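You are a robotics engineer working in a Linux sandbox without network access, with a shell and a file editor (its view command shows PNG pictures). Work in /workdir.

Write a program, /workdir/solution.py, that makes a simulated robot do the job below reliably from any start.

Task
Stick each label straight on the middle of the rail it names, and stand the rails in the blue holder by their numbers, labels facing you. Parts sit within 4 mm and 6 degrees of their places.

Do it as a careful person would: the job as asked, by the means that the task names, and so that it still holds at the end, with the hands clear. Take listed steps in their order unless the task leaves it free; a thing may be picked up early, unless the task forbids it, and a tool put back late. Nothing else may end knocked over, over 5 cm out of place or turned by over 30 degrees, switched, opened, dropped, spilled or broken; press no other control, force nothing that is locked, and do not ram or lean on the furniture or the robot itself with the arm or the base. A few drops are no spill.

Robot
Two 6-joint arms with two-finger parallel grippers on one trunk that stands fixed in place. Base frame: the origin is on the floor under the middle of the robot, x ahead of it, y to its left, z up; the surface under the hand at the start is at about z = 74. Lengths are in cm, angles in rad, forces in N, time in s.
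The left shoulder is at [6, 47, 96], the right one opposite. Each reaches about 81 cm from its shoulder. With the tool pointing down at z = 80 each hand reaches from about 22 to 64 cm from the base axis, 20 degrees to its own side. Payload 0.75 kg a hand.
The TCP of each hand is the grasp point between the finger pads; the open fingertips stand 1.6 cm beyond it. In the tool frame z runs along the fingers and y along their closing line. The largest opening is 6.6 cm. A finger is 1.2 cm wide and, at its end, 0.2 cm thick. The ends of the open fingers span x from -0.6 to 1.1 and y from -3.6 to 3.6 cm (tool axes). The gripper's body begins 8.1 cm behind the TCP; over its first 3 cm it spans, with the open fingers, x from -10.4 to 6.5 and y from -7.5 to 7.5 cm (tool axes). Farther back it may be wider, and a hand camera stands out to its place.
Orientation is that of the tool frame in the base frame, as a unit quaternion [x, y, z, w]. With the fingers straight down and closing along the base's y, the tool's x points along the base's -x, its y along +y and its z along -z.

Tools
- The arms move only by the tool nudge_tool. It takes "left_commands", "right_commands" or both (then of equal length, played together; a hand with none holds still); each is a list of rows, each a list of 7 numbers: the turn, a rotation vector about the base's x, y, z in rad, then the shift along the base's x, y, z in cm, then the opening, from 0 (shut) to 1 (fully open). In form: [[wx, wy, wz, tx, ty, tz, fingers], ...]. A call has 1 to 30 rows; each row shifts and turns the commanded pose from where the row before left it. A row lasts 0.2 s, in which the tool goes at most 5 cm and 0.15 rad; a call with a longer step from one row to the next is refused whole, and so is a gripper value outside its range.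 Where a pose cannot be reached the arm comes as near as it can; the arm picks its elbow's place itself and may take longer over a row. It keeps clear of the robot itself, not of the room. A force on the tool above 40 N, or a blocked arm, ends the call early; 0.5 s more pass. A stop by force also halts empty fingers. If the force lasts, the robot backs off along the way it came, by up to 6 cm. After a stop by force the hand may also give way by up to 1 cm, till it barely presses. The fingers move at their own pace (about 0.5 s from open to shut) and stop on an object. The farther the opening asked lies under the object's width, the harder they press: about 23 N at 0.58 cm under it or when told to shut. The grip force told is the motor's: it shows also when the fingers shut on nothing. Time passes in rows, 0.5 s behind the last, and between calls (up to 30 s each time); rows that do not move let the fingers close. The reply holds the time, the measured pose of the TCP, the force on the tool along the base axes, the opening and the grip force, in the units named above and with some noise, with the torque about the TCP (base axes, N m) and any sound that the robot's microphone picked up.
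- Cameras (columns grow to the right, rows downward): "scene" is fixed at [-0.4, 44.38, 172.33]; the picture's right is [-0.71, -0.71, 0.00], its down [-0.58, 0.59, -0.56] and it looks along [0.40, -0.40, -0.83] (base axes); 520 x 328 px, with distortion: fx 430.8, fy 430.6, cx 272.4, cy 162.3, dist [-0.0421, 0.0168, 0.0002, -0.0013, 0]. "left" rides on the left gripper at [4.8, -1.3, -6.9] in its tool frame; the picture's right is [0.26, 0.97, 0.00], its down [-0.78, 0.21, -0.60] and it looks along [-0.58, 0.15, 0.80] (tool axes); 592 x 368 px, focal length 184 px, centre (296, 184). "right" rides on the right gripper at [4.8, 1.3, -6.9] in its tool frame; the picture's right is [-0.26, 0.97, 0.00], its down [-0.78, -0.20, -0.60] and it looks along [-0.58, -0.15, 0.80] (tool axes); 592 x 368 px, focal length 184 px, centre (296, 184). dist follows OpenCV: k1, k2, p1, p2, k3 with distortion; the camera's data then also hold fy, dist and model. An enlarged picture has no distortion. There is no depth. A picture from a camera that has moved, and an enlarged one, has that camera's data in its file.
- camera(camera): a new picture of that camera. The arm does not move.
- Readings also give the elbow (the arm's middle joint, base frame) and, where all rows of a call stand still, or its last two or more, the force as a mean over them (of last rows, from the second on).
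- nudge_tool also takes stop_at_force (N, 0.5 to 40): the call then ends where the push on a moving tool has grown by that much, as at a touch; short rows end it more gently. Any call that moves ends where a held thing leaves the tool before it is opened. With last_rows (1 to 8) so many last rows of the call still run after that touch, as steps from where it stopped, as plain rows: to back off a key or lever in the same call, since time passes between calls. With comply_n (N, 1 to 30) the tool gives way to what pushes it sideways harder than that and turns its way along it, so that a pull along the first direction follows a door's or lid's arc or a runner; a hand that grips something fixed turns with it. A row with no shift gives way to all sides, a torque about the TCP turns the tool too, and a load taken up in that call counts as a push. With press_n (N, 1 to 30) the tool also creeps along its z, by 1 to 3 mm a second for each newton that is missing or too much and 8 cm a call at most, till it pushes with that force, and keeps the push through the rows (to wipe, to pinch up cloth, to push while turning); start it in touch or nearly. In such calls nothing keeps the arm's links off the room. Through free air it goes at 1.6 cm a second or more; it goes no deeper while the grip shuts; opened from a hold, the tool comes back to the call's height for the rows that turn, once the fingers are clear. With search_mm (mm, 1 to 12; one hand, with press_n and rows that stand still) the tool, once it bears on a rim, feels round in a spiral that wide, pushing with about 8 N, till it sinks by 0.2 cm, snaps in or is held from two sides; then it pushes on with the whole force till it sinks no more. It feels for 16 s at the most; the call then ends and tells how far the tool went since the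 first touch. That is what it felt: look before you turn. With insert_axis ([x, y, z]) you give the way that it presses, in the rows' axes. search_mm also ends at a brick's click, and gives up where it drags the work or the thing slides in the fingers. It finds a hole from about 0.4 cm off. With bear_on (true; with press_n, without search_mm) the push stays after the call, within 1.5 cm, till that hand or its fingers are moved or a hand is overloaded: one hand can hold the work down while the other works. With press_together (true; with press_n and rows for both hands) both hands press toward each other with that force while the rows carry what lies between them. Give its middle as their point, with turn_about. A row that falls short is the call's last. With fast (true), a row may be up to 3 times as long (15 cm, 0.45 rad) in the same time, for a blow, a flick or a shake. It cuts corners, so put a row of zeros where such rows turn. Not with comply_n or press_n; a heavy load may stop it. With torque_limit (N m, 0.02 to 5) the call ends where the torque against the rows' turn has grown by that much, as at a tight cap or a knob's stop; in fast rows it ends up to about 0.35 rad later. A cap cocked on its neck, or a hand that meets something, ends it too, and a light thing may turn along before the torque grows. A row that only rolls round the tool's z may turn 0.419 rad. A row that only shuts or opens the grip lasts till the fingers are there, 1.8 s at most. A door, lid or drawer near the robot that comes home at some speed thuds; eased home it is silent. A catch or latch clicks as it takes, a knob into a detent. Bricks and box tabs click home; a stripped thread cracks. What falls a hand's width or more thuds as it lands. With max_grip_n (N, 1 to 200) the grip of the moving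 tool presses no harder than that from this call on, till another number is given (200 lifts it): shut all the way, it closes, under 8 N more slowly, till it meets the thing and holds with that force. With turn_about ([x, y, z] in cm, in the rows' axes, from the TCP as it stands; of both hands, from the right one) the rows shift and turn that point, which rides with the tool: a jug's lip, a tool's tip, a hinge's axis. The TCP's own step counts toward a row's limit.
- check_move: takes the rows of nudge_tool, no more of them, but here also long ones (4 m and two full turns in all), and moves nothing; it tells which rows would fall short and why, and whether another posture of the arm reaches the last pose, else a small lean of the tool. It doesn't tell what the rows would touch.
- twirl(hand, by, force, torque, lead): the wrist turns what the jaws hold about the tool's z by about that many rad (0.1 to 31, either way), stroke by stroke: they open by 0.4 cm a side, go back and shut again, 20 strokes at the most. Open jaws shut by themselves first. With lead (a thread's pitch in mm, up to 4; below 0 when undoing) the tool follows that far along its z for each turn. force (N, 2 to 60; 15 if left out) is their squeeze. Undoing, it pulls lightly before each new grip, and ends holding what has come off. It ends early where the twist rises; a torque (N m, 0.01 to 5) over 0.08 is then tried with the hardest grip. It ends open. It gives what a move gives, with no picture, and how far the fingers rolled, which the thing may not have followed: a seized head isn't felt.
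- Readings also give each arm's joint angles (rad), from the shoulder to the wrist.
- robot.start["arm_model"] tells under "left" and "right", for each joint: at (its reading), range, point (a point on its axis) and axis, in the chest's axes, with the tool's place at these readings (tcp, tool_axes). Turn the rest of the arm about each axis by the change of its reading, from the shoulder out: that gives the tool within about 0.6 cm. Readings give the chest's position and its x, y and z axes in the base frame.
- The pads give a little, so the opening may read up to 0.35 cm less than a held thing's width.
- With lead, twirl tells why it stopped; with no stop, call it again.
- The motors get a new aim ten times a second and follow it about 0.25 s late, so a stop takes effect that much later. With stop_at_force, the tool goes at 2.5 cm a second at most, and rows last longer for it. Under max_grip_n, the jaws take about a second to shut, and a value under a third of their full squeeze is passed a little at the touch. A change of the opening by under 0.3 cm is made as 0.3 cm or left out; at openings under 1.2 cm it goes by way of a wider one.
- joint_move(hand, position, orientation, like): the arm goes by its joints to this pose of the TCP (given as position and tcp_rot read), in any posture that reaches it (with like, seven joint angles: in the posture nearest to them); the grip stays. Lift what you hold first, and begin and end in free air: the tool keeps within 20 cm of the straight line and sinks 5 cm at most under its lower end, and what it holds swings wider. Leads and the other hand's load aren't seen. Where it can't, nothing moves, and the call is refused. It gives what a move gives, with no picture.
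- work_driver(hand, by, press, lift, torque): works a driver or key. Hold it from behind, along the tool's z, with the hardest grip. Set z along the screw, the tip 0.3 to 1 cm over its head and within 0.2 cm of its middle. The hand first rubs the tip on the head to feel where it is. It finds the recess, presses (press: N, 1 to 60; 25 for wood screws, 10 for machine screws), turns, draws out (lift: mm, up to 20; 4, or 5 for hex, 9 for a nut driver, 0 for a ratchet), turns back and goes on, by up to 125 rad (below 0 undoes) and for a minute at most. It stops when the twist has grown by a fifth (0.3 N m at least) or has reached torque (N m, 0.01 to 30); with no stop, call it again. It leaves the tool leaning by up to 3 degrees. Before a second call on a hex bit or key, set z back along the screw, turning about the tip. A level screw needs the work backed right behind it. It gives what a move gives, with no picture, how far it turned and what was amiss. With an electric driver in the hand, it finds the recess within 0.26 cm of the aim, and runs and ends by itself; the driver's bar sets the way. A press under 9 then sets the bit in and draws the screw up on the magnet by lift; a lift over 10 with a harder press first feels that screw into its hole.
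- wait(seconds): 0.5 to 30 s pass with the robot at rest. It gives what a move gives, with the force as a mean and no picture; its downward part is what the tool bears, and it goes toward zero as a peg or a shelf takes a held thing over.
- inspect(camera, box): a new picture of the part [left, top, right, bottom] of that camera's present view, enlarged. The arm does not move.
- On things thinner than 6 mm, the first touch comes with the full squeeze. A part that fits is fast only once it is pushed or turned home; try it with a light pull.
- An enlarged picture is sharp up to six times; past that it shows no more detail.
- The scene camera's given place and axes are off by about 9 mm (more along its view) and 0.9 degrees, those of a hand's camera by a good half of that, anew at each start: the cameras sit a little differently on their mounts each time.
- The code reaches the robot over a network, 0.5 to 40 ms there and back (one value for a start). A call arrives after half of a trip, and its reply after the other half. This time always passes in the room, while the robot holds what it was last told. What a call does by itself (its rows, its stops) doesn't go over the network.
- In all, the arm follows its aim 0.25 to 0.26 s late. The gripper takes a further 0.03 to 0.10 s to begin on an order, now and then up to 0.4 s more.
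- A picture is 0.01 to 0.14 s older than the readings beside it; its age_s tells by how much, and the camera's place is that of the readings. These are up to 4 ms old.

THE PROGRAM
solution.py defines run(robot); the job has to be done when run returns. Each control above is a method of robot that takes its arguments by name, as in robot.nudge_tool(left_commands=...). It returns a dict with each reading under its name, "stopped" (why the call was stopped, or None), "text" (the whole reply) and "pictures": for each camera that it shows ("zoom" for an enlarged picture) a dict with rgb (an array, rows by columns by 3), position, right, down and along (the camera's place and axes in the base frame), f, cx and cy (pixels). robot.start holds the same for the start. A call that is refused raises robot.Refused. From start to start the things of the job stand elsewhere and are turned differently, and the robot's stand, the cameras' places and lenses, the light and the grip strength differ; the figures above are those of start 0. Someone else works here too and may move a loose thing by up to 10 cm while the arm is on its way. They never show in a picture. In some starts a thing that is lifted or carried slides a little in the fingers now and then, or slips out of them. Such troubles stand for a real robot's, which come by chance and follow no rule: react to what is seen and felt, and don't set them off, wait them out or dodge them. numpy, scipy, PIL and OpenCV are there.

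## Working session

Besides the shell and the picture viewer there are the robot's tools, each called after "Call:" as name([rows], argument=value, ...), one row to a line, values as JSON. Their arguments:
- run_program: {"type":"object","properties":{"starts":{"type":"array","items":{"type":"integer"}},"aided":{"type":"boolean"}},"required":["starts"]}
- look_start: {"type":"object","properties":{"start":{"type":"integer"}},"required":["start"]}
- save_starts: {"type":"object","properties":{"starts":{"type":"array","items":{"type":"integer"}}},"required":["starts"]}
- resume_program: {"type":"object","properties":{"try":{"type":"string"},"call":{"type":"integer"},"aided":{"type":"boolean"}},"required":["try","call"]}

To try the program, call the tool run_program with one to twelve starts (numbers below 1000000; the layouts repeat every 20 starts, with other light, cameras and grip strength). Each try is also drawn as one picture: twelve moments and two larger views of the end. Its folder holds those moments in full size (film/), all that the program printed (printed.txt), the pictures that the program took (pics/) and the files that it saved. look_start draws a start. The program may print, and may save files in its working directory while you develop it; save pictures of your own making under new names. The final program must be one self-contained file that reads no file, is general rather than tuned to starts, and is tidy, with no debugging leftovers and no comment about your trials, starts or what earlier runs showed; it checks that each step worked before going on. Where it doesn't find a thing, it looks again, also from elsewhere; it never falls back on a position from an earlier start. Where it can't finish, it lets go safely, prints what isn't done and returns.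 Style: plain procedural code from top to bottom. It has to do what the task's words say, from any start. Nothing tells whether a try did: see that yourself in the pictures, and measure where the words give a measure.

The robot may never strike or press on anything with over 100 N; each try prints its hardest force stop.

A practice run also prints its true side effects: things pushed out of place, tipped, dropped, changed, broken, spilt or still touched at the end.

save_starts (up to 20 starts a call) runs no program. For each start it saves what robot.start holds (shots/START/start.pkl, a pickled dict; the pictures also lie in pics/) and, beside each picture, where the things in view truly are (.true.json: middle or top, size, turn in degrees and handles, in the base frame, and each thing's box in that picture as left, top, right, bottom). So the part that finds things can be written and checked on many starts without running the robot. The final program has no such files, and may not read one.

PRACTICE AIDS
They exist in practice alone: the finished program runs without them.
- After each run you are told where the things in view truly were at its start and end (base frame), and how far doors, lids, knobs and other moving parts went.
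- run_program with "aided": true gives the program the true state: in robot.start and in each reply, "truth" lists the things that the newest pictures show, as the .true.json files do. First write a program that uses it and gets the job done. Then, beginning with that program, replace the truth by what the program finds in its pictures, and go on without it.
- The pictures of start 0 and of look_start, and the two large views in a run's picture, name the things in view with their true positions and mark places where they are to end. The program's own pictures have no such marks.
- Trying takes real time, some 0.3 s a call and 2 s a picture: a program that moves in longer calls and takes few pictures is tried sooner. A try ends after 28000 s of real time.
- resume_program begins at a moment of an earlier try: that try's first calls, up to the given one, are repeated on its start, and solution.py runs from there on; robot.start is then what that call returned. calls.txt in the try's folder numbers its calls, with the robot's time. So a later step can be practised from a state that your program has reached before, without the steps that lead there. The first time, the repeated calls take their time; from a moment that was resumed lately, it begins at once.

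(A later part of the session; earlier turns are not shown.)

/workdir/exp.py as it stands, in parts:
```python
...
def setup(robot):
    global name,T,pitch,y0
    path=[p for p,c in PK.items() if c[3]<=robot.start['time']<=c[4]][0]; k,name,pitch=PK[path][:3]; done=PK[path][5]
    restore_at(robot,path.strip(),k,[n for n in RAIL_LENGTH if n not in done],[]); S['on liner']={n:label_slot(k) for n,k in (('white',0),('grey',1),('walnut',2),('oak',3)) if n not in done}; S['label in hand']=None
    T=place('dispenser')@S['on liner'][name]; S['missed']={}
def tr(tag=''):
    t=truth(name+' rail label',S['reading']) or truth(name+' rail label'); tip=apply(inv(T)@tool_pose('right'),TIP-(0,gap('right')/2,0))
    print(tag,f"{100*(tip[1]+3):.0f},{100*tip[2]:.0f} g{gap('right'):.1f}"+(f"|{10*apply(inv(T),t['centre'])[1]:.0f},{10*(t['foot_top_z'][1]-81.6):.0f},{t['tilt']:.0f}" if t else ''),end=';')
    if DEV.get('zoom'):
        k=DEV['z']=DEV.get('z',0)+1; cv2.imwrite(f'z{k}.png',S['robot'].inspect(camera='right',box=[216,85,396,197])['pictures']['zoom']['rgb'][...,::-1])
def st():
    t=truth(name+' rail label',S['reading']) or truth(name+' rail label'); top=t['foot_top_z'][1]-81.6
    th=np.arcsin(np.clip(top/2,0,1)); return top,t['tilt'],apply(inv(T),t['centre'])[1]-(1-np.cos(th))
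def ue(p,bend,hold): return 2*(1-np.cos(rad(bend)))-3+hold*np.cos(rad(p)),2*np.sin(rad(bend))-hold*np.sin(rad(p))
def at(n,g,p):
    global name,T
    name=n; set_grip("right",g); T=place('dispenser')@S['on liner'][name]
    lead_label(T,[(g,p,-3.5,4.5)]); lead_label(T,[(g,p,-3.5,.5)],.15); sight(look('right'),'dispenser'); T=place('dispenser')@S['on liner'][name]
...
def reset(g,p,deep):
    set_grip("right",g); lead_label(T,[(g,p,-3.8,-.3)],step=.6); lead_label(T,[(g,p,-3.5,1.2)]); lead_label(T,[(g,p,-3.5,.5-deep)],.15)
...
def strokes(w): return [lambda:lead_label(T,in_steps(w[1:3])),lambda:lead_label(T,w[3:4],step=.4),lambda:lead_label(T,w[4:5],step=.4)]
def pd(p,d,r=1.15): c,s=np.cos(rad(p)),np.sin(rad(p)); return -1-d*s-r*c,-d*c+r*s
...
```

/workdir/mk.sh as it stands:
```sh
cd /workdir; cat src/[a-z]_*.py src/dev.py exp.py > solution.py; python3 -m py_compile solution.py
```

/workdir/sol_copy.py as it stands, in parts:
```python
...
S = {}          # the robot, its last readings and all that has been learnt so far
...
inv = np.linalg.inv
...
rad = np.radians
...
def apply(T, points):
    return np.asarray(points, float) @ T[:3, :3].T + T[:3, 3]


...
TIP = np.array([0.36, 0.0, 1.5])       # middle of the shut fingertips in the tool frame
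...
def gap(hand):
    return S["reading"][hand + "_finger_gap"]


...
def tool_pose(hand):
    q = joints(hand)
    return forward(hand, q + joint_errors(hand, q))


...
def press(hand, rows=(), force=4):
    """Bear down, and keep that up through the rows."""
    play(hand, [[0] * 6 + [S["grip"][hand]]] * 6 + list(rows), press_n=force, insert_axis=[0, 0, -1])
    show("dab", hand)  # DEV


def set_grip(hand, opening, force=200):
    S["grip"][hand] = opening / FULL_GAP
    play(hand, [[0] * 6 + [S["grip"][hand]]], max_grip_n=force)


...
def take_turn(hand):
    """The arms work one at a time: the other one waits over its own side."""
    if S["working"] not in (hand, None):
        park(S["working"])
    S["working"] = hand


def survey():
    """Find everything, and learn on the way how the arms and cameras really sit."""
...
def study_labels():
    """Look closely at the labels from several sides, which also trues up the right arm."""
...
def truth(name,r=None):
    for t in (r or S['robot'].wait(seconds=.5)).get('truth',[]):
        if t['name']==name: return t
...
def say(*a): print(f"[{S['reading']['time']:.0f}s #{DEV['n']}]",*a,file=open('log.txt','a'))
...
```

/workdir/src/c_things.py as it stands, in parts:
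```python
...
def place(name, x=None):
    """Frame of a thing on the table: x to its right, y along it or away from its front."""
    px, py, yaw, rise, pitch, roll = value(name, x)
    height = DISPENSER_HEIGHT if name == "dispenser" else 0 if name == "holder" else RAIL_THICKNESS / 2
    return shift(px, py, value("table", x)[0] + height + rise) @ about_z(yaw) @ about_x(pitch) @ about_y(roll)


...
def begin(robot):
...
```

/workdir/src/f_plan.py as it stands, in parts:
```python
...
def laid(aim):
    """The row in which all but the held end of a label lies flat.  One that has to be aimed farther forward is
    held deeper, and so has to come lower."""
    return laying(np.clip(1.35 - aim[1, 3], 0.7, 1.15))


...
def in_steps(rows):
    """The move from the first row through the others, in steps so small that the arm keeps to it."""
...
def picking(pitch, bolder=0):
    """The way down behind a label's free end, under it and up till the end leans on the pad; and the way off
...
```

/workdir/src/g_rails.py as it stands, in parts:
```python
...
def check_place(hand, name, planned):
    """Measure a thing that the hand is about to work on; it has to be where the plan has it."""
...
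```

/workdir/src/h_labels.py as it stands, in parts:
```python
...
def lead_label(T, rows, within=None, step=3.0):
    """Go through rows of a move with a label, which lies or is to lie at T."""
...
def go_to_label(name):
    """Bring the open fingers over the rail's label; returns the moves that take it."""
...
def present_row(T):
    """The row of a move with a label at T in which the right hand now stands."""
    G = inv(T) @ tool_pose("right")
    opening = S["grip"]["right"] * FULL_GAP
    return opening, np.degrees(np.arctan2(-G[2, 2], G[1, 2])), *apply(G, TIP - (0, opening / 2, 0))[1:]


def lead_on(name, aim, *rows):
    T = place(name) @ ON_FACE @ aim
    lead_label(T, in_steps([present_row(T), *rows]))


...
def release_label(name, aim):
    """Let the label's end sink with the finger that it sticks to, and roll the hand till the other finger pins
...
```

Call:
resume_program(try="157_start242", call=96, aided=true)

```text
start 242: the program ran to its end; ended at 293 s after 148 calls; force stops 0; side effects: none; picture: runs/161_start242/film.png
truly, at the start (base frame, cm): walnut rail middle [41.0, -0.6, 74.9], turned 93.0 degrees; walnut rail label middle [46.7, -60.6, 81.6], turned -82.0 degrees; white rail middle [43.7, 20.8, 74.9], turned -124.0 degrees; white rail label middle [45.0, -48.7, 81.6], turned -82.0 degrees; oak rail middle [36.8, 8.1, 74.9], turned -89.0 degrees; oak rail label middle [47.6, -66.6, 81.6], turned -82.0 degrees; grey rail middle [29.0, -24.1, 74.9], turned -93.0 degrees; grey rail label middle [45.8, -54.7, 81.6], turned -82.0 degrees
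truly, at the end (base frame, cm): walnut rail middle [41.0, -0.6, 74.9], turned 93.0 degrees; walnut rail label middle [46.6, -60.6, 81.7], turned -82.0 degrees; white rail middle [43.7, 20.8, 74.9], turned -124.0 degrees; oak rail middle [36.8, 8.1, 74.9], turned -89.0 degrees; oak rail label middle [47.4, -66.6, 81.5], turned -82.0 degrees; grey rail middle [32.8, -24.2, 74.9], turned -180.0 degrees; part label dispenser middle [50.3, -57.1, 77.7], turned -82.0 degrees; label roll box middle [78.0, -69.0, 77.5], turned -85.0 degrees
under grey 0.7
 109,87 g1.2|34,0,0;
under walnut 0.7
 97,91 g1.3|10,15,0; 70,73 g1.3|9,12,0; 96,83 g0.5|10,15,0;
 117,80 g1.2|11,16,0; 76,81 g1.2|9,13,0; 107,90 g0.5|12,16,13;
under white 0.8
 137,104 g1.1|13,18,0; 77,61 g1.1|10,13,0; 97,71 g0.5|11,15,0;
 110,101 g1.1|12,16,0; 68,69 g1.1|10,13,0; 99,88 g0.6|11,15,0;
 107,89 g1.2|11,16,0; 81,71 g1.2|10,14,0; 108,86 g0.4|17,12,13;
under oak 0.6
 90,70 g1.1|9,15,0; 68,56 g1.1|8,13,0; 111,99 g0.5|8,21,20;
```

```bash
cd /workdir && cat >> exp_pk.py <<'EOF'
def dh():
    _,p,y,z=present_row(T); tip=apply(inv(T)@tool_pose('right'),TIP-(0,gap('right')/2,0)); c,s=np.cos(rad(p)),np.sin(rad(p)); u=-1-tip[1]
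    d=u*s-tip[2]*c; return d,np.sqrt(max(4-d*d,0))-(u*c+tip[2]*s)
def rub(n,d,p=65,N=3):
    w,_=picking(p); g=w[0][0]; at(n,g,p); y0=st()[2]; print(n,d,end=': '); reset(g,p,.8)
    for f in strokes(w): f()
    lead_label(T,[(g,p,*pd(p,d,1.5))],step=.4); bad=False
    for k in range(N):
        for r in [1.7,*np.arange(1.55,.45,-.15)]:
            lead_label(T,[(g,p,*pd(p,d,r))],step=.4); top,t,sh=st(); bad=t>6 or top<.15
            print('%.0f'%(100*dh()[1]),end=' ')
            if bad: tr('BAD'); break
        print('/',end=' ')
        if bad: break
    print(); lead_label(T,[(g,p,-4.3,.4)],step=.6); lead_label(T,[(g,p,-4.3,4)])
EOF
cat exp_pk.py - > exp.py <<'EOF'
def run(robot):
    setup(robot)
    for n,d in (('grey',.5),('walnut',.5),('white',.8),('oak',.8)): rub(n,d)
EOF
bash mk.sh
```

```text
(no output)
```

Call:
resume_program(try="157_start242", call=96, aided=true)

```text
start 242: the program ran to its end; ended at 316 s after 188 calls; force stops 0; side effects: none; picture: runs/162_start242/film.png
truly, at the start (base frame, cm): walnut rail middle [41.0, -0.6, 74.9], turned 93.0 degrees; walnut rail label middle [46.7, -60.6, 81.6], turned -82.0 degrees; white rail middle [43.7, 20.8, 74.9], turned -124.0 degrees; white rail label middle [45.0, -48.7, 81.6], turned -82.0 degrees; oak rail middle [36.8, 8.1, 74.9], turned -89.0 degrees; oak rail label middle [47.6, -66.6, 81.6], turned -82.0 degrees; grey rail middle [29.0, -24.1, 74.9], turned -93.0 degrees; grey rail label middle [45.8, -54.7, 81.6], turned -82.0 degrees
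truly, at the end (base frame, cm): walnut rail middle [41.0, -0.6, 74.9], turned 93.0 degrees; walnut rail label middle [46.7, -60.6, 81.5], turned -82.0 degrees; white rail middle [43.7, 20.8, 74.9], turned -124.0 degrees; oak rail middle [36.8, 8.1, 74.9], turned -89.0 degrees; oak rail label middle [47.6, -66.6, 81.5], turned -82.0 degrees; grey rail middle [32.8, -24.2, 74.9], turned -180.0 degrees; part label dispenser middle [50.4, -57.1, 77.7], turned -82.0 degrees; label roll box middle [78.0, -69.0, 77.5], turned -85.0 degrees
grey 0.5: 35 36 52 62 83 99 105 133 144 / 19 21 43 71 88 105 120 132 158 / 42 37 56 77 83 100 110 122 139 / 
walnut 0.5: 14 18 56 69 92 95 113 124 145 / 32 36 39 73 84 98 126 122 145 / 37 37 54 69 86 102 127 128 142 / 
white 0.8: 6 28 40 60 83 94 105 122 135 / 15 21 44 52 71 89 109 126 136 / 9 29 58 63 74 87 94 125 136 / 
oak 0.8: 24 21 37 44 64 88 96 103 138 / 29 35 35 58 71 82 108 117 124 / 31 25 33 48 82 84 105 115 144 /
```

```bash
cd /workdir && cat >> exp_pk.py <<'EOF'
def cyc(n,plan,p=65,N=6):
    w,_=picking(p); g=w[0][0]; at(n,g,p); y0=st()[2]; print(n,round(y0,1),end=': '); reset(g,p,.8)
    for f in strokes(w): f()
    bad=False
    def chk(tag):
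        top,t,sh=st()
        if t>6 or top<.15: tr('BAD '+tag); return True
    for g0,g1,d0,F in plan:
        for row in in_steps([present_row(T),(g0,p,*pd(p,d0,1.05))]):
            lead_label(T,[row])
            if bad:=chk('move'): break
        if bad: break
        print(f'[{g0}>{g1} F{F}]',end=' ')
        for k in range(N):
            set_grip('right',g1,F)
            if k==0: print('d%.2f h%.2f'%dh(),end=' ')
            if bad:=chk(f'close{k}'): break
            set_grip('right',g0,F)
            if bad:=chk(f'open{k}'): break
        if bad: break
    print(); set_grip('right',2.8) if bad else lead_label(T,in_steps([present_row(T),(2.8,p,*pd(p,1,1.05))])); lead_label(T,[(g,p,-4.3,.4)],step=.6); lead_label(T,[(g,p,-4.3,4)])
EOF
cat exp_pk.py - > exp.py <<'EOF'
def run(robot):
    setup(robot)
    cyc('grey',[(2.8,2.0,.9,1.5),(2.8,2.0,.4,1.5),(2.0,1.2,.9,1.5),(1.2,.5,.85,1.5)])
    cyc('walnut',[(2.8,2.0,.9,200),(2.8,2.0,.4,200),(2.0,1.2,.9,200),(1.2,.5,.85,200)])
    cyc('white',[(3.6,2.0,.9,1.5),(3.6,2.0,.5,1.5),(2.0,.5,.9,1.5)])
    cyc('oak',[(3.6,2.0,.9,200),(3.6,2.0,.5,200),(2.0,.5,.9,200)])
EOF
bash mk.sh
```

```text
(no output)
```

Call:
resume_program(try="157_start242", call=96, aided=true)

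```text
start 242: the program ran to its end; ended at 330 s after 181 calls; force stops 0; side effects: lb label white is still touched; picture: runs/163_start242/film.png
truly, at the start (base frame, cm): walnut rail middle [41.0, -0.6, 74.9], turned 93.0 degrees; walnut rail label middle [46.7, -60.6, 81.6], turned -82.0 degrees; white rail middle [43.7, 20.8, 74.9], turned -124.0 degrees; white rail label middle [45.0, -48.7, 81.6], turned -82.0 degrees; oak rail middle [36.8, 8.1, 74.9], turned -89.0 degrees; oak rail label middle [47.6, -66.6, 81.6], turned -82.0 degrees; grey rail middle [29.0, -24.1, 74.9], turned -93.0 degrees; grey rail label middle [45.8, -54.7, 81.6], turned -82.0 degrees
truly, at the end (base frame, cm): walnut rail middle [41.0, -0.6, 74.9], turned 93.0 degrees; white rail middle [43.7, 20.8, 74.9], turned -124.0 degrees; white rail label middle [43.2, -65.4, 83.7], turned -45.0 degrees; oak rail middle [36.8, 8.1, 74.9], turned -89.0 degrees; oak rail label middle [47.5, -66.6, 81.8], turned -82.0 degrees; grey rail middle [32.8, -24.2, 74.9], turned -180.0 degrees; part label dispenser middle [50.3, -57.1, 77.7], turned -82.0 degrees; label roll box middle [78.0, -69.0, 77.5], turned -85.0 degrees
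grey 0.7: [2.8>2.0 F1.5] d0.27 h0.85 [2.8>2.0 F1.5] d0.41 h0.84 [2.0>1.2 F1.5] d0.30 h0.81 [1.2>0.5 F1.5] d0.31 h0.82 BAD close1 98,78 g0.5|13,14,10;
walnut 0.6: [2.8>2.0 F200] d0.34 h0.85 [2.8>2.0 F200] d0.01 h0.97 BAD move 110,84 g2.4|12,18,18;
white 0.7: [3.6>2.0 F1.5] d0.41 h1.03 [3.6>2.0 F1.5] d-0.57 h0.86 BAD open1 124,81 g3.6|15,18,17;
oak 0.6: [3.6>2.0 F200] d0.02 h0.94 BAD close0 154,95 g2.0|10,23,29;
```

```bash
cd /workdir && cat >> exp_pk.py <<'EOF'
def cage(p,lag,F,hold=.65):
    w,_=picking(p); g=w[0][0]; steps=strokes(w)+[lambda:set_grip('right',g,F)]
    steps+=[lambda o=o:lead_label(T,[(o,p,*ue(p,p-lag,hold))],step=.4) for o in np.arange(g-.4,.7,-.4).round(1)]
    return g,-w[2][3],steps
def bed(robot,variants,N):
    global name,T
    begin(robot); survey(); study_labels(); take_turn('right'); rng=np.random.default_rng(int(robot.start['right_position'][0]*100))
    for n,v in zip(list(S['on liner']),rng.permutation(4)):
        v=list(variants)[v%len(variants)]
        try: w,_=go_to_label(n)
        except Trouble: continue
        p=w[0][1]; name=n; check_place('right','dispenser',place('dispenser')); g,deep,steps=variants[v](p); at(n,g,p)
        if not truth(name+' rail label'): continue
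        y0=st()[2]; bad=False
        for k in range(N):
            reset(g,p,deep); out=[]
            for j,f in enumerate(steps):
                f(); top,t,sh=st(); out.append('%.0f,%.0f'%tuple(100*np.array(dh()))+f'|{10*top:.0f}')
                bad='L' if t>6 else 'P' if top<.15 and abs(sh-y0)>.4 else 'M' if top<.15 and j>1 else ''
                if bad: break
            say('BED',v,p,n,bad or '.',j,gap('right'),t,round(sh-y0,1),*out)
            if bad in('L','P'): break
        set_grip("right",g); lead_label(T,[(g,p,-4.3,.4)],step=.6); lead_label(T,[(g,p,-4.3,4)])
        if not truth(name+' rail label') or st()[0]>1: break
EOF
cat exp_pk.py - > exp.py <<'EOF'
def run(robot):
    try: bed(robot,{'s24':lambda p:cage(p,24,1.5),'f24':lambda p:cage(p,24,200),'s31':lambda p:cage(p,31,1.5),'f31':lambda p:cage(p,31,200)},6)
    except Exception as e: print(repr(e))
EOF
cat > bd.py <<'EOF'
import sys,glob,collections
C=collections.defaultdict(collections.Counter)
for d in sorted(sum([glob.glob(f'runs/{p}*/log.txt') for p in sys.argv[1:]],[])):
    for l in open(d):
        if ' BED ' in l:
            a=l.split(' BED ')[1].split(); C[a[0]][a[3]]+=1
            if a[3]!='.': print(d[14:17],*a)
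for v,c in C.items(): print(v,dict(c))
EOF
bash mk.sh
```

```text
(no output)
```

Call:
run_program(starts=[220,223,225,230,233,234,236,237,238,239,242,243], aided=true)

```text
start 220: the program ran to its end; ended at 377 s after 344 calls; force stops 0; side effects: none; picture: runs/164_start220/film.png
truly, at the start (base frame, cm): walnut rail middle [40.4, 14.3, 74.9], turned -94.0 degrees; walnut rail label middle [30.7, -40.0, 81.6], turned -115.0 degrees; white rail middle [49.1, 38.4, 74.9], turned -83.0 degrees; white rail label middle [35.8, -29.1, 81.6], turned -115.0 degrees; oak rail middle [37.3, 25.0, 74.9], turned -81.0 degrees; oak rail label middle [28.2, -45.5, 81.6], turned -115.0 degrees; grey rail middle [33.8, -11.0, 74.9], turned -5.0 degrees; grey rail label middle [33.2, -34.6, 81.6], turned -115.0 degrees; labelling leaflet middle [67.5, -6.7, 87.3], turned -85.0 degrees; part label dispenser middle [35.8, -39.0, 77.7], turned -115.0 degrees; ribbon box middle [75.0, 34.0, 76.5], turned -100.0 degrees
truly, at the end (base frame, cm): walnut rail middle [40.4, 14.3, 74.9], turned -94.0 degrees; walnut rail label middle [30.8, -40.0, 81.5], turned -115.0 degrees; white rail middle [49.1, 38.4, 74.9], turned -83.0 degrees; oak rail middle [37.3, 25.0, 74.9], turned -81.0 degrees; oak rail label middle [28.3, -45.5, 81.5], turned -115.0 degrees; grey rail middle [33.8, -11.0, 74.9], turned -5.0 degrees; part label dispenser middle [35.8, -39.0, 77.7], turned -115.0 degrees

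start 223: the program ran to its end; ended at 445 s after 438 calls; force stops 0; side effects: none; picture: runs/164_start223/film.png
truly, at the start (base frame, cm): walnut rail middle [43.4, -1.5, 74.9], turned -97.0 degrees; walnut rail label middle [35.7, -46.2, 81.6], turned -67.0 degrees; white rail middle [51.2, 17.5, 74.9], turned -88.0 degrees; white rail label middle [31.1, -35.1, 81.6], turned -67.0 degrees; oak rail middle [38.1, 8.6, 74.9], turned -89.0 degrees; oak rail label middle [38.0, -51.8, 81.6], turned -67.0 degrees; grey rail middle [36.5, -17.1, 74.9], turned 59.0 degrees; grey rail label middle [33.4, -40.7, 81.6], turned -67.0 degrees; part label dispenser middle [38.3, -41.9, 77.7], turned -67.0 degrees; labelling leaflet middle [71.6, -32.7, 87.3], turned -82.0 degrees
truly, at the end (base frame, cm): walnut rail middle [43.4, -1.5, 74.9], turned -97.0 degrees; walnut rail label middle [35.7, -46.2, 81.5], turned -67.0 degrees; white rail middle [51.2, 17.5, 74.9], turned -88.0 degrees; white rail label middle [31.6, -34.9, 81.7], turned -68.0 degrees; oak rail middle [38.1, 8.6, 74.9], turned -89.0 degrees; oak rail label middle [38.0, -51.8, 81.5], turned -67.0 degrees; grey rail middle [36.5, -17.1, 74.9], turned 59.0 degrees; part label dispenser middle [38.3, -41.9, 77.7], turned -67.0 degrees; labelling leaflet middle [71.6, -32.7, 87.3], turned -82.0 degrees

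start 225: the program ran to its end; ended at 326 s after 301 calls; force stops 0; side effects: none; picture: runs/164_start225/film.png
truly, at the start (base frame, cm): walnut rail middle [29.4, 9.4, 74.9], turned -88.0 degrees; walnut rail label middle [29.9, -47.3, 81.6], turned -83.0 degrees; white rail middle [42.6, 31.5, 74.9], turned -116.0 degrees; white rail label middle [28.5, -35.3, 81.6], turned -83.0 degrees; oak rail middle [23.7, 17.0, 74.9], turned -91.0 degrees; oak rail label middle [30.6, -53.2, 81.6], turned -83.0 degrees; grey rail middle [26.9, -15.7, 74.9], turned -60.0 degrees; grey rail label middle [29.2, -41.3, 81.6], turned -83.0 degrees; labelling leaflet middle [65.6, -10.5, 87.3], turned -80.0 degrees; part label dispenser middle [33.6, -43.8, 77.7], turned -83.0 degrees
truly, at the end (base frame, cm): walnut rail middle [29.4, 9.4, 74.9], turned -88.0 degrees; walnut rail label middle [29.9, -47.3, 81.5], turned -82.0 degrees; white rail middle [42.6, 31.5, 74.9], turned -116.0 degrees; white rail label middle [28.3, -35.4, 81.5], turned -83.0 degrees; oak rail middle [23.7, 17.0, 74.9], turned -91.0 degrees; oak rail label middle [30.8, -53.3, 81.5], turned -82.0 degrees; grey rail middle [26.9, -15.7, 74.9], turned -60.0 degrees; grey rail label middle [29.9, -41.3, 81.5], turned -82.0 degrees; part label dispenser middle [33.5, -43.8, 77.7], turned -83.0 degrees

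start 230: the program ran to its end; ended at 342 s after 313 calls; force stops 0; side effects: none; picture: runs/164_start230/film.png
truly, at the start (base frame, cm): walnut rail middle [33.3, 7.4, 74.9], turned -88.0 degrees; walnut rail label middle [29.7, -48.0, 81.6], turned -103.0 degrees; white rail middle [43.6, 34.0, 74.9], turned 35.0 degrees; white rail label middle [32.5, -36.3, 81.6], turned -103.0 degrees; oak rail middle [25.0, 15.9, 74.9], turned -90.0 degrees; oak rail label middle [28.4, -53.8, 81.6], turned -103.0 degrees; grey rail middle [27.4, -16.7, 74.9], turned 104.0 degrees; grey rail label middle [31.1, -42.2, 81.6], turned -103.0 degrees; labelling leaflet middle [63.3, -12.8, 87.3], turned -102.0 degrees; part label dispenser middle [34.5, -46.0, 77.7], turned -103.0 degrees
truly, at the end (base frame, cm): walnut rail middle [33.3, 7.4, 74.9], turned -88.0 degrees; walnut rail label middle [29.7, -48.0, 81.5], turned -103.0 degrees; white rail middle [43.6, 34.0, 74.9], turned 35.0 degrees; oak rail middle [25.0, 15.9, 74.9], turned -90.0 degrees; oak rail label middle [28.4, -53.8, 81.5], turned -103.0 degrees; grey rail middle [27.4, -16.7, 74.9], turned 104.0 degrees; part label dispenser middle [34.5, -46.0, 77.7], turned -103.0 degrees

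start 233: the program ran to its end; ended at 425 s after 408 calls; force stops 0; side effects: none; picture: runs/164_start233/film.png
truly, at the start (base frame, cm): walnut rail middle [45.9, 2.1, 74.9], turned -90.0 degrees; walnut rail label middle [49.4, -55.0, 81.6], turned -70.0 degrees; white rail middle [57.2, 26.4, 74.9], turned -118.0 degrees; white rail label middle [45.3, -43.8, 81.6], turned -70.0 degrees; oak rail middle [34.2, 14.1, 74.9], turned 77.0 degrees; oak rail label middle [51.5, -60.7, 81.6], turned -70.0 degrees; grey rail middle [39.1, -6.4, 74.9], turned -85.0 degrees; grey rail label middle [47.4, -49.4, 81.6], turned -70.0 degrees; labelling leaflet middle [74.7, -9.7, 87.3], turned -85.0 degrees; part label dispenser middle [52.3, -50.8, 77.7], turned -70.0 degrees
truly, at the end (base frame, cm): walnut rail middle [45.9, 2.1, 74.9], turned -90.0 degrees; walnut rail label middle [49.4, -55.1, 81.5], turned -69.0 degrees; white rail middle [57.2, 26.4, 74.9], turned -118.0 degrees; white rail label middle [45.5, -43.7, 81.5], turned -72.0 degrees; oak rail middle [34.2, 14.1, 74.9], turned 77.0 degrees; oak rail label middle [51.5, -60.7, 81.5], turned -69.0 degrees; grey rail middle [39.1, -6.4, 74.9], turned -85.0 degrees; grey rail label middle [47.2, -49.5, 81.5], turned -69.0 degrees; part label dispenser middle [52.2, -50.8, 77.7], turned -69.0 degrees; label roll box middle [83.0, -64.0, 77.5], turned -85.0 degrees

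start 234: the program ran to its end; ended at 372 s after 345 calls; force stops 0; side effects: none; picture: runs/164_start234/film.png
truly, at the start (base frame, cm): walnut rail middle [44.1, 8.3, 74.9], turned -80.0 degrees; walnut rail label middle [39.3, -44.9, 81.6], turned -71.0 degrees; white rail middle [42.2, 33.6, 74.9], turned -24.0 degrees; white rail label middle [35.5, -33.6, 81.6], turned -71.0 degrees; oak rail middle [43.0, 17.5, 74.9], turned -90.0 degrees; oak rail label middle [41.3, -50.6, 81.6], turned -71.0 degrees; grey rail middle [39.6, -8.6, 74.9], turned -134.0 degrees; grey rail label middle [37.4, -39.2, 81.6], turned -71.0 degrees; part label dispenser middle [42.3, -40.8, 77.7], turned -71.0 degrees; labelling leaflet middle [74.5, -14.5, 87.3], turned -108.0 degrees
truly, at the end (base frame, cm): walnut rail middle [44.1, 8.3, 74.9], turned -80.0 degrees; walnut rail label middle [39.2, -45.0, 81.5], turned -72.0 degrees; white rail middle [42.2, 33.6, 74.9], turned -24.0 degrees; white rail label middle [35.5, -33.6, 81.5], turned -72.0 degrees; oak rail middle [43.0, 17.5, 74.9], turned -90.0 degrees; oak rail label middle [41.2, -50.6, 81.5], turned -72.0 degrees; grey rail middle [39.6, -8.6, 74.9], turned -134.0 degrees; grey rail label middle [37.4, -39.3, 81.5], turned -72.0 degrees; part label dispenser middle [42.2, -40.8, 77.7], turned -72.0 degrees

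start 236: the program ran to its end; ended at 307 s after 278 calls; force stops 0; side effects: none; picture: runs/164_start236/film.png
truly, at the start (base frame, cm): walnut rail middle [58.4, 13.7, 74.9], turned -86.0 degrees; walnut rail label middle [34.3, -45.8, 81.6], turned -82.0 degrees; white rail middle [37.7, 34.9, 74.9], turned -89.0 degrees; white rail label middle [32.6, -34.0, 81.6], turned -82.0 degrees; oak rail middle [33.9, 13.0, 74.9], turned -98.0 degrees; oak rail label middle [35.2, -51.8, 81.6], turned -82.0 degrees; grey rail middle [34.7, -19.8, 74.9], turned -96.0 degrees; grey rail label middle [33.5, -39.9, 81.6], turned -82.0 degrees; labelling leaflet middle [67.3, -20.5, 87.3], turned -72.0 degrees; part label dispenser middle [38.0, -42.3, 77.7], turned -82.0 degrees
truly, at the end (base frame, cm): walnut rail middle [58.4, 13.7, 74.9], turned -86.0 degrees; walnut rail label middle [34.4, -45.9, 81.5], turned -82.0 degrees; white rail middle [37.7, 34.9, 74.9], turned -89.0 degrees; white rail label middle [32.5, -34.0, 81.5], turned -82.0 degrees; oak rail middle [33.9, 13.0, 74.9], turned -98.0 degrees; oak rail label middle [34.7, -51.8, 81.6], turned -81.0 degrees; grey rail middle [34.7, -19.8, 74.9], turned -96.0 degrees; grey rail label middle [33.9, -39.8, 81.5], turned -83.0 degrees; part label dispenser middle [37.7, -42.3, 77.7], turned -82.0 degrees

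start 237: the program ran to its end; ended at 498 s after 484 calls; force stops 0; side effects: none; picture: runs/164_start237/film.png
truly, at the start (base frame, cm): walnut rail middle [44.0, -0.3, 74.9], turned -93.0 degrees; walnut rail label middle [43.4, -61.5, 81.6], turned -107.0 degrees; white rail middle [48.2, 25.1, 74.9], turned 67.0 degrees; white rail label middle [46.9, -50.1, 81.6], turned -107.0 degrees; oak rail middle [37.7, 7.9, 74.9], turned -87.0 degrees; oak rail label middle [41.6, -67.3, 81.6], turned -107.0 degrees; grey rail middle [34.4, -21.6, 74.9], turned 1.0 degrees; grey rail label middle [45.1, -55.8, 81.6], turned -107.0 degrees; labelling leaflet middle [68.9, -11.1, 87.3], turned -88.0 degrees
truly, at the end (base frame, cm): walnut rail middle [44.0, -0.3, 74.9], turned -93.0 degrees; walnut rail label middle [43.4, -61.5, 81.5], turned -107.0 degrees; white rail middle [48.2, 25.1, 74.9], turned 67.0 degrees; oak rail middle [37.7, 7.9, 74.9], turned -87.0 degrees; oak rail label middle [41.6, -67.3, 81.5], turned -107.0 degrees; grey rail middle [34.4, -21.6, 74.9], turned 1.0 degrees; part label dispenser middle [48.2, -59.9, 77.7], turned -107.0 degrees; label roll box middle [78.0, -69.0, 77.5], turned -85.0 degrees

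start 238: the program ran to its end; ended at 442 s after 434 calls; force stops 0; side effects: none; picture: runs/164_start238/film.png
truly, at the start (base frame, cm): walnut rail middle [36.2, -4.8, 74.9], turned 113.0 degrees; walnut rail label middle [43.7, -56.1, 81.6], turned -97.0 degrees; white rail middle [47.0, 19.1, 74.9], turned -73.0 degrees; white rail label middle [45.2, -44.2, 81.6], turned -97.0 degrees; oak rail middle [37.7, 7.7, 74.9], turned -89.0 degrees; oak rail label middle [43.0, -62.0, 81.6], turned -97.0 degrees; grey rail middle [31.3, -24.4, 74.9], turned 103.0 degrees; grey rail label middle [44.5, -50.1, 81.6], turned -97.0 degrees; labelling leaflet middle [71.3, -15.7, 87.3], turned -99.0 degrees; part label dispenser middle [48.2, -53.6, 77.7], turned -97.0 degrees
truly, at the end (base frame, cm): walnut rail middle [36.2, -4.8, 74.9], turned 113.0 degrees; walnut rail label middle [43.7, -56.1, 81.5], turned -97.0 degrees; white rail middle [47.0, 19.1, 74.9], turned -73.0 degrees; white rail label middle [45.2, -44.2, 81.5], turned -97.0 degrees; oak rail middle [37.7, 7.7, 74.9], turned -89.0 degrees; oak rail label middle [43.0, -62.0, 81.5], turned -97.0 degrees; grey rail middle [31.3, -24.4, 74.9], turned 103.0 degrees; grey rail label middle [44.5, -50.1, 81.5], turned -99.0 degrees; part label dispenser middle [48.2, -53.6, 77.7], turned -97.0 degrees; label roll box middle [78.0, -69.0, 77.5], turned -85.0 degrees

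start 239: the program ran to its end; ended at 216 s after 169 calls; force stops 0; side effects: lb label white is still touched; picture: runs/164_start239/film.png
truly, at the start (base frame, cm): walnut rail middle [42.5, -0.7, 74.9], turned -94.0 degrees; walnut rail label middle [37.7, -57.9, 81.6], turned -65.0 degrees; white rail middle [45.5, 21.4, 74.9], turned 103.0 degrees; white rail label middle [32.6, -47.0, 81.6], turned -65.0 degrees; oak rail middle [38.1, 10.3, 74.9], turned -79.0 degrees; oak rail label middle [40.2, -63.3, 81.6], turned -65.0 degrees; grey rail middle [34.2, -15.6, 74.9], turned -130.0 degrees; grey rail label middle [35.1, -52.5, 81.6], turned -65.0 degrees
truly, at the end (base frame, cm): walnut rail middle [42.5, -0.7, 74.9], turned -94.0 degrees; walnut rail label middle [37.7, -57.9, 81.6], turned -65.0 degrees; white rail middle [45.5, 21.4, 74.9], turned 103.0 degrees; white rail label middle [29.4, -48.5, 83.3], turned -64.0 degrees; oak rail middle [38.1, 10.3, 74.9], turned -79.0 degrees; oak rail label middle [40.2, -63.3, 81.6], turned -65.0 degrees; grey rail middle [34.2, -15.6, 74.9], turned -130.0 degrees; grey rail label middle [35.1, -52.5, 81.6], turned -65.0 degrees; part label dispenser middle [40.2, -53.4, 77.7], turned -65.0 degrees

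start 242: the program ran to its end; ended at 474 s after 469 calls; force stops 0; side effects: none; picture: runs/164_start242/film.png
truly, at the start (base frame, cm): walnut rail middle [41.0, -0.6, 74.9], turned 93.0 degrees; walnut rail label middle [46.7, -60.6, 81.6], turned -82.0 degrees; white rail middle [43.7, 20.8, 74.9], turned -124.0 degrees; white rail label middle [45.0, -48.7, 81.6], turned -82.0 degrees; oak rail middle [36.8, 8.1, 74.9], turned -89.0 degrees; oak rail label middle [47.6, -66.6, 81.6], turned -82.0 degrees; grey rail middle [29.0, -24.1, 74.9], turned -93.0 degrees; grey rail label middle [45.8, -54.7, 81.6], turned -82.0 degrees
truly, at the end (base frame, cm): walnut rail middle [41.0, -0.6, 74.9], turned 93.0 degrees; walnut rail label middle [46.7, -60.6, 81.5], turned -82.0 degrees; white rail middle [43.7, 20.8, 74.9], turned -124.0 degrees; oak rail middle [36.8, 8.1, 74.9], turned -89.0 degrees; oak rail label middle [47.6, -66.6, 81.5], turned -82.0 degrees; grey rail middle [29.0, -24.1, 74.9], turned -93.0 degrees; part label dispenser middle [50.4, -57.1, 77.7], turned -82.0 degrees; label roll box middle [78.0, -69.0, 77.5], turned -85.0 degrees

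start 243: the program ran to its end; ended at 429 s after 418 calls; force stops 0; side effects: none; picture: runs/164_start243/film.png
truly, at the start (base frame, cm): walnut rail middle [43.4, -1.5, 74.9], turned -97.0 degrees; walnut rail label middle [35.6, -46.2, 81.6], turned -67.0 degrees; white rail middle [51.2, 17.5, 74.9], turned -88.0 degrees; white rail label middle [31.0, -35.1, 81.6], turned -67.0 degrees; oak rail middle [38.2, 8.6, 74.9], turned -89.0 degrees; oak rail label middle [37.9, -51.8, 81.6], turned -67.0 degrees; grey rail middle [36.5, -17.1, 74.9], turned 59.0 degrees; grey rail label middle [33.3, -40.7, 81.6], turned -67.0 degrees; part label dispenser middle [38.3, -41.9, 77.7], turned -67.0 degrees; labelling leaflet middle [71.6, -32.8, 87.3], turned -82.0 degrees
truly, at the end (base frame, cm): walnut rail middle [43.4, -1.5, 74.9], turned -97.0 degrees; walnut rail label middle [35.6, -46.2, 81.5], turned -67.0 degrees; white rail middle [51.2, 17.5, 74.9], turned -88.0 degrees; white rail label middle [31.0, -35.1, 81.5], turned -67.0 degrees; oak rail middle [38.2, 8.6, 74.9], turned -89.0 degrees; oak rail label middle [37.9, -51.8, 81.5], turned -67.0 degrees; grey rail middle [36.5, -17.1, 74.9], turned 59.0 degrees; grey rail label middle [33.4, -40.7, 81.5], turned -67.0 degrees; part label dispenser middle [38.3, -41.9, 77.7], turned -67.0 degrees; labelling leaflet middle [71.6, -32.8, 87.3], turned -82.0 degrees
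```

```bash
cd /workdir; python3 bd.py 164_
```

```text
220 f24 55 white L 4 1.62 14 -0.1 173,57|0 120,65|6 100,64|9 94,66|10 80,70|12
220 s24 75 grey P 0 3.24 1 0.9 206,18|1
220 f31 75 walnut L 4 2.84 21 -0.2 219,27|0 169,59|5 124,67|12 119,64|12 103,66|17
220 s31 75 oak L 4 2.84 20 -0.2 210,22|0 155,67|8 111,71|13 111,71|13 107,57|17
223 s31 70 white P 0 2.78 1 0.5 203,17|1
225 s31 70 white L 6 1.47 7 -0.1 211,27|0 147,67|7 113,67|12 119,61|12 79,77|15 85,71|15 105,64|14
225 f24 70 grey P 1 2.76 0 0.9 209,25|2 146,69|0
225 s24 70 walnut L 1 2.83 16 0.1 230,19|0 158,46|5
225 f31 65 oak L 2 2.83 15 -0.1 195,49|0 120,82|10 99,67|14
230 f31 70 grey L 8 0.78 14 -0.1 208,12|0 147,52|8 100,68|13 101,68|13 109,66|13 72,64|15 105,70|13 88,66|15 107,65|15
230 f24 70 walnut L 4 2.38 23 -0.4 224,24|0 169,42|4 123,57|11 103,66|13 77,67|19
230 s24 75 oak L 1 3.16 18 -0.1 190,85|0 152,69|10
233 s24 65 white L 1 2.77 16 0.2 188,59|0 148,65|5
233 s31 65 walnut L 4 2.52 19 -0.3 206,-6|0 154,69|6 108,74|11 109,74|11 91,61|16
234 f24 70 grey L 7 1.14 23 -0.5 216,26|0 166,36|5 107,52|12 107,52|12 76,57|15 65,68|15 55,70|16 75,64|19
234 s31 65 oak L 8 0.81 8 -0.1 198,39|0 144,51|6 123,66|10 118,69|10 103,65|11 92,72|13 91,72|13 87,70|13 106,65|12
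236 f24 70 white L 7 1.19 7 0.0 223,24|0 165,38|6 104,61|13 104,61|13 70,63|15 61,70|16 64,72|16 79,61|16
236 s24 75 grey L 2 3.18 16 0.7 202,29|0 121,118|2 64,75|13
236 f31 75 walnut L 1 3.18 22 0.3 195,76|1 128,103|10
236 s31 60 oak L 1 2.42 15 -0.5 194,34|3 128,69|13
237 s31 65 white L 6 1.54 7 -0.0 192,51|0 149,61|7 93,71|12 93,71|12 73,72|14 84,71|13 108,64|12
238 s31 70 grey L 5 2.06 20 -0.2 200,17|0 163,49|6 119,63|12 108,68|12 93,67|14 98,72|16
239 f24 65 white L 4 2.43 13 0.1 204,9|0 130,67|8 113,61|11 105,66|11 92,65|13
242 f24 70 white P 5 2.05 1 3.5 216,22|0 151,63|8 95,67|13 95,67|13 71,70|15 55,66|0
243 s24 70 grey L 8 0.86 20 -0.3 211,20|0 143,66|8 98,67|13 102,65|13 94,53|14 70,69|15 63,67|15 78,61|15 96,65|17
f24 {'.': 45, 'L': 5, 'P': 2}
s24 {'.': 44, 'P': 1, 'L': 5}
f31 {'.': 51, 'L': 4}
s31 {'.': 29, 'L': 7, 'P': 1}
```

```bash
cd /workdir && for s in 242 234; do grep -h " rt \| RELEASE\| aim " runs/157_start$s/log.txt | cut -d']' -f2- | cut -c1-700; done | awk 'NR<=3 || (NR>=8 && NR<=13) || (NR>=21 && NR<=23)'
```

```text
 aim [0.   0.92 0.01]
 rt -13,5^-13,5|r0 2,h18,t0; -16,1|r-2 0,h13,t2; -16,3|r-3 0,h15,t19; -18,1|r-4 0,h14,t10; -19,2|r-4 0,h15,t14; -19,3|r-6 0,h17,t15; -20,4|r-7 2,h19,t18; -22,5|r-7 0,h20,t19; -25,4|r-7 -2,h20,t20; -26,6^2,5|r-7 -2,h22,t22; -28,7^4,4|r-7 -2,h22,t24; -27,8^5,2|r-7 -1,h22,t23; P-60,13^3,1|r-2 -4,h1,t0;
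 RELEASE grey [-0.2 -0. ] [-0.02 -0.02 -0.01] [-0.22 -0.38  0.01] 0.1
 aim [-0.23  1.02  0.03]
 rt -12,8|r0 5,h21,t14; -15,4|r-1 2,h16,t21; -14,1|r-1 3,h14,t13; -20,1|r-1 -1,h15,t14; -21,1|r-1 -1,h16,t14; -22,2|r-1 0,h17,t16; -25,3|r-1 -2,h19,t17; -28,4|r-1 -4,h20,t19; -29,4|r-1 -4,h21,t20; -31,6^-3,5|r-1 -5,h23,t23; -31,6^1,3|r-1 -4,h23,t25; -31,7^0,1|r-1 -3,h19,t15; P-67,13^-5,1|r7 -6,h1,t0;
 RELEASE white [-0.3  0.8] [-0.14  0.1   0.01] [-0.12 -0.64  0.03] 0.1
 aim [0.11 0.85 0.  ]
 rt -14,5^-14,6|r0 4,h17,t4; -17,2|r-2 2,h13,t1; -17,2|r-2 2,h13,t2; -19,1|r-3 2,h14,t17; -22,1|r-3 -0,h14,t13; -22,1|r-3 1,h15,t14; -25,1|r-3 -0,h16,t15; -26,3|r-3 0,h18,t17; -28,4|r-3 -2,h19,t19; -30,5^-2,5|r-3 -3,h21,t21; -31,6^1,4|r-3 -3,h22,t24; -31,7^0,1|r-3 -3,h23,t25; P-62,13^1,1|r0 -12,h1,t0;
 RELEASE walnut [-0.2  0. ] [-0.01  0.    0.01] [ 0.01 -1.21  0.02] 0.1
 aim [-0.39  0.34  0.02]
 rt -18,9|r0 3,h17,t2; -22,5|r-1 1,h13,t0; -23,1|r-1 0,h9,t0; -23,1|r-2 0,h9,t3; -25,2|r-2 1,h10,t12; -26,1|r-4 1,h10,t12; -27,1|r-5 -1,h10,t12; -27,2|r-8 0,h11,t14; -27,3^0,5|r-10 0,h13,t12; -28,4^-1,4|r-10 0,h13,t16; -28,6^3,3|r-12 0,h15,t13; -28,6^3,1|r-12 0,h13,t2; P-59,13^3,1|r-8 6,h1,t0;
 RELEASE white [-0.  -0.7] [-0.07  0.01  0.02] [-0.16  0.52  0.  ] 0.1
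```

```bash
cd /workdir && ls -la --time-style=full-iso src_two src_slide_backup src_pinning_backup | grep "h_labels\|:$"; grep -n "left" src_two/h_labels.py src_two/f_plan.py | grep -v "left_on\|left is\|left\[" | cut -c1-170; python3 sm7.py 148_ | grep -o " r-\?[0-9]* [-0-9]*>[-0-9]*" | tr '\n' ';'
```

```text
src_pinning_backup:
-rw-r--r--  1 agent agent 12464 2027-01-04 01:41:35.441839128 +0000 h_labels.py
src_slide_backup:
-rw-r--r--  1 agent agent 12534 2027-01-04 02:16:31.726514241 +0000 h_labels.py
src_two:
-rw-r--r--  1 agent agent  6136 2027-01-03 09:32:27.235262976 +0000 h_labels.py
src_two/f_plan.py:13:# Poses, in a label's frame, in which the left hand can pin its upper end.
src_two/f_plan.py:69:    return next((G for G in PINS if passable("left", [face @ G @ shift(z=-6), face @ G], obstacles, 0, ENOUGH, step=7)),
src_two/f_plan.py:101:    for hand, pitch in product(("right", "left"), (65, 55, 75, 85)):
 r14 -1>-2; r5 22>19; r18 5>1; r16 -6>-5; r10 -26>-23; r1 -24>-25; r12 9>2; r13 2>-10; r1 3>3; r-10 -15>-7; r4 -18>-19; r4 -4>-14; r9 6>4; r12 5>2; r5 0>-2; r-8 -16>-17; r4 -3>-7; r-3 3>17; r12 7>3; r-1 -16>-20; r12 8>-16; r12 -14>-21; r9 17>19; r11 3>1; r6 -8>-14; r17 -2>-11; r10 10>6; r12 -3>-3; r3 3>-3; r4 -2>-17; r11 -6>-3; r14 1>-1; r12 12>5; r13 -14>-17; r7 -11>-8; r-3 -5>-8; r9 9>-3; r6 7>-6; r1 -3>1; r-1 8>10; r14 103>102; r13 -4>-4; r-13 -18>-16; r10 -3>-6; r20 19>2; r14 18>3;
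```

```bash
cd /workdir && cat cases.py exp_rel.py; grep -h " rt " runs/157_start23[259]/log.txt | cut -d']' -f2- | awk -F';' '{print $1";"$2";"$6";"$(NF-3)";"$(NF-2)";"$(NF-1)}'
```

```text
import sys,re,glob,json,os
C=json.load(open('cases.json')) if os.path.exists('cases.json') else {}
for a in sys.argv[1:]:
    pat,want=a.split(':'); d=glob.glob(f'runs/{pat}')[0]; done=[]; stood=[]
    calls=[(int(m[1]),float(m[2])) for l in open(d+'/calls.txt') if (m:=re.match(r'\D*(\d+)\D.*?([\d.]+) s',l))]
    hit=None
    for l in open(d+'/log.txt'):
        m=re.match(r'\[(\d+)s #(\d+)\] (.*)',l)
        if not m: continue
        t,k,r=int(m[1]),int(m[2]),m[3]
        if r.startswith('pick '): name=r.split()[1]
        if r.startswith('raise'): stood.append(r.split()[1])
        if r.startswith('aim') and name==want:
            v=[float(x) for x in re.findall(r'-?\d+\.?\d*',r)]; c=min(calls,key=lambda c:abs(c[1]-t-.3))
            hit=dict(path=d[5:],k=k,name=name,stood=list(stood),aim=v,call=c[0],time=c[1])
    C[a]=hit; print(a,hit['call'],hit['time'],hit['aim'])
json.dump(C,open('cases.json','w'))
import json
def setup(robot):
    global name,aim
    c=min(json.load(open('/workdir/cases.json')).values(),key=lambda c:abs(c['time']-robot.start['time']))
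    name,a=c['name'],c['aim']
    restore_at(robot,c['path'],c['k'],[n for n in RAIL_LENGTH if n not in c['stood']],c['stood']); S['grip']['right']=0; S['label in hand']=name
    aim=shift(*a[:2])@about_z(a[2]); DEV['r0']=place(name)
def tr(tag=''):
    seen,tilt=sight_label(name,(0,.15,.3,.5)); p=apply(inv(place(name) @ ON_FACE) @ tool_pose("right"), TIP - (0, gap("right") / 2, 0))
    t=truth(name+' rail label',S['reading']); 
    print(tag,f"{100*p[1]:.0f},{100*p[2]:.0f}|"+(f"{100*errors(seen)[1]:.0f},{np.degrees(tilt):.0f}" if seen is not None else '?')+f" r{10*difference(DEV['r0'],place(name))[1]:.0f}"+(f" h{10*(t['foot_top_z'][1]-75.8):.0f} t{t['tilt']:.0f}" if t else '')+f" f{S['reading']['right_ft_force'][2]:.0f}",end=';')
    if DEV.get('zoom'): both(tag)
    return seen is not None and abs(errors(seen)[1])<.5
def go(*rows): lead_label(place(name)@ON_FACE@aim,in_steps(rows))
 rt -19,12|r0 3,h17,t2; -25,8|r0 0,h14,t11; -28,1|r-2 -1,h7,t6; -36,6^-4,3|r-5 -1,h4,t2; -37,7^-5,1|r-5 -1,h1,t0; P-75,14^-11,1|r3 -1,h1,t0
 rt -15,9|r0 5,h17,t1; -19,4|r-2 3,h12,t0; -22,1|r-6 2,h11,t0; -22,7^10,4|r-16 5,h16,t0; -21,8^10,2|r-16 5,h17,t0; P-47,13^16,1|r-19 1,h1,t0
 rt -20,11|r0 3,h19,t3; -22,6|r-1 1,h15,t15; -29,2|r-1 -0,h6,t5; -39,7^-7,3|r-1 -0,h2,t2; -40,7^-8,1|r-1 -0,h1,t0; P-77,13^-14,1|r8 1,h1,t0
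 rt -18,9|r0 4,h16,t0; -22,5|r-1 2,h12,t0; -30,1|r-1 1,h1,t0; -37,7^-5,4|r-1 1,h1,t0; -38,8^-7,2|r-1 1,h1,t0; P-74,14^-11,1|r5 1,h1,t0
 rt -13,8|r0 4,h19,t1; -15,5|r-2 4,h14,t0; -24,1|r-4 1,h8,t0; -31,6^1,3|r-4 1,h1,t0; -32,7^-1,2|r-4 1,h1,t0; P-62,13^1,1|r1 1,h1,t0
 rt -18,9|r0 3,h16,t1; -22,4|r-1 1,h12,t0; -29,1|r-1 -1,h5,t0; -36,5^-4,2|r-2 -1,h1,t0; -37,7^-5,1|r-2 -1,h1,t0; P-75,13^-13,1|r11 -1,h1,t0
 rt -18,12|r0 3,h19,t3; -19,10|r-2 3,h16,t2; -24,1|r-3 0,h8,t9; -37,4^-5,1|r-3 0,h1,t0; -37,6^-7,1|r-3 0,h1,t0; P-78,13^-15,1|r9 0,h1,t0
 rt -16,9|r0 4,h16,t0; -22,3|r0 1,h10,t5; -29,1|r0 0,h1,t0; -37,5^-5,2|r0 0,h1,t0; -40,8^-9,2|r0 0,h1,t0; P-75,14^-12,1|r8 1,h1,t0
 rt -18,10|r0 3,h17,t4; -22,7|r-1 1,h12,t0; -26,2|r-3 -0,h6,t0; -36,5^-4,2|r-3 -1,h1,t0; -38,7^-7,1|r-3 -1,h1,t0; P-78,14^-15,2|r8 -1,h1,t0
 rt -13,6|r0 4,h19,t2; -14,3|r-3 3,h15,t0; -22,2|r-3 1,h13,t14; -29,5^3,2|r-4 1,h1,t0; -31,7^1,1|r-4 1,h1,t0; P-69,14^-6,2|r5 0,h1,t0
 rt -18,8|r0 3,h16,t0; -22,5|r-1 1,h13,t0; -29,1|r-2 -0,h6,t0; -37,5^-5,2|r-2 0,h1,t0; -38,7^-6,1|r-2 -0,h1,t0; P-72,13^-10,1|r5 0,h1,t0
 rt -19,11|r0 4,h16,t1; -23,8|r-1 2,h12,t2; -29,2|r-1 1,h3,t2; -38,5^-6,2|r-1 0,h1,t0; -40,7^-9,2|r-1 0,h1,t0; P-78,14^-15,2|r6 0,h1,t0
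```

```bash
cd /workdir && cat > sm9.py <<'EOF'
import sys,re,glob,numpy as np
R=[]
for pat in sys.argv[1:]:
  for d in sorted(glob.glob(f'runs/{pat}*/log.txt')):
    for l in open(d):
        r=l.split(']',1)[-1].strip(); v=[float(x) for x in re.findall(r'-?\d+\.?\d*',r)]
        if r.startswith('depth'): D=v[0]
        if r.startswith('aim'): a=v[1]
        if r.startswith('rt '):
            E=[re.match(r'\s*P?(-?\d+),(-?\d+).*\|r(-?\d+) (-?\d+),h(-?\d+),t(\d+)',e) for e in r[3:].split(';')[:-1]]; E=np.array([[int(x) for x in e.groups()] for e in E])
        if r.startswith('RELEASE') and len(v)==9 and len(E): R.append((D,a,E[-2,4]>5,E[-2,2],100*(v[6]-v[3]),d[5:8]+d[14:17]))
R.sort()
for lo,hi in ((0,.45),(.45,.6),(.6,.75),(.75,.9),(.9,1.05),(1.05,1.25),(1.25,3)):
    s=[r for r in R if lo<=r[0]<hi]; f=[r[4] for r in s if not r[2]]
    print(lo,hi,len(s),'aim %.2f'%np.mean([r[1] for r in s]),'free %.0f±%.0f'%(np.mean(f),np.std(f)),'glued',[(int(r[3]),round(r[4])) for r in s if r[2]])
EOF
python3 sm9.py 148_ 157_
```

```text
0 0.45 8 aim 0.10 free -5±4 glued [(-15, 3), (-15, 14)]
0.45 0.6 17 aim 0.23 free -7±7 glued [(-17, -3), (-13, -7), (-15, 2), (-14, -5)]
0.6 0.75 20 aim 0.33 free -6±4 glued [(-14, -17), (-11, -1), (-10, -4)]
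0.75 0.9 21 aim 0.35 free -5±8 glued [(-12, 3), (-12, 8), (-12, -3), (-10, -11), (-16, 2), (-13, -13), (-16, -11), (-15, -2), (-13, 4)]
0.9 1.05 9 aim 0.35 free -3±3 glued [(-12, 51)]
1.05 1.25 6 aim 0.60 free -11±9 glued [(-10, -14), (-3, -121)]
1.25 3 11 aim 0.86 free -4±3 glued [(-7, -36), (-1, -74), (-8, -9), (-8, -1), (-12, -26), (-13, 6), (-4, 1)]
```

```bash
cd /workdir && rm cases.json; python3 cases.py 157_start242:grey 157_start242:white 157_start242:walnut 157_start234:white; cat exp_rel.py - > exp.py <<'EOF'
def run(robot):
    setup(robot); tr(); lead_on(name,aim,laid(aim)); tr('laid'); press('right'); tr('pressed'); press('right'); tr('pressed')
    release_label(name,aim); print(); print(open('log.txt').read().split(' rt ')[-1].split('\n')[0])
EOF
bash mk.sh
```

```text
157_start242:grey 169 232.3 [0.0, 0.92, 0.01]
157_start242:white 624 695.9 [-0.23, 1.02, 0.03]
157_start242:walnut 814 894.0 [0.11, 0.85, 0.0]
157_start234:white 552 645.1 [-0.39, 0.34, 0.02]
```

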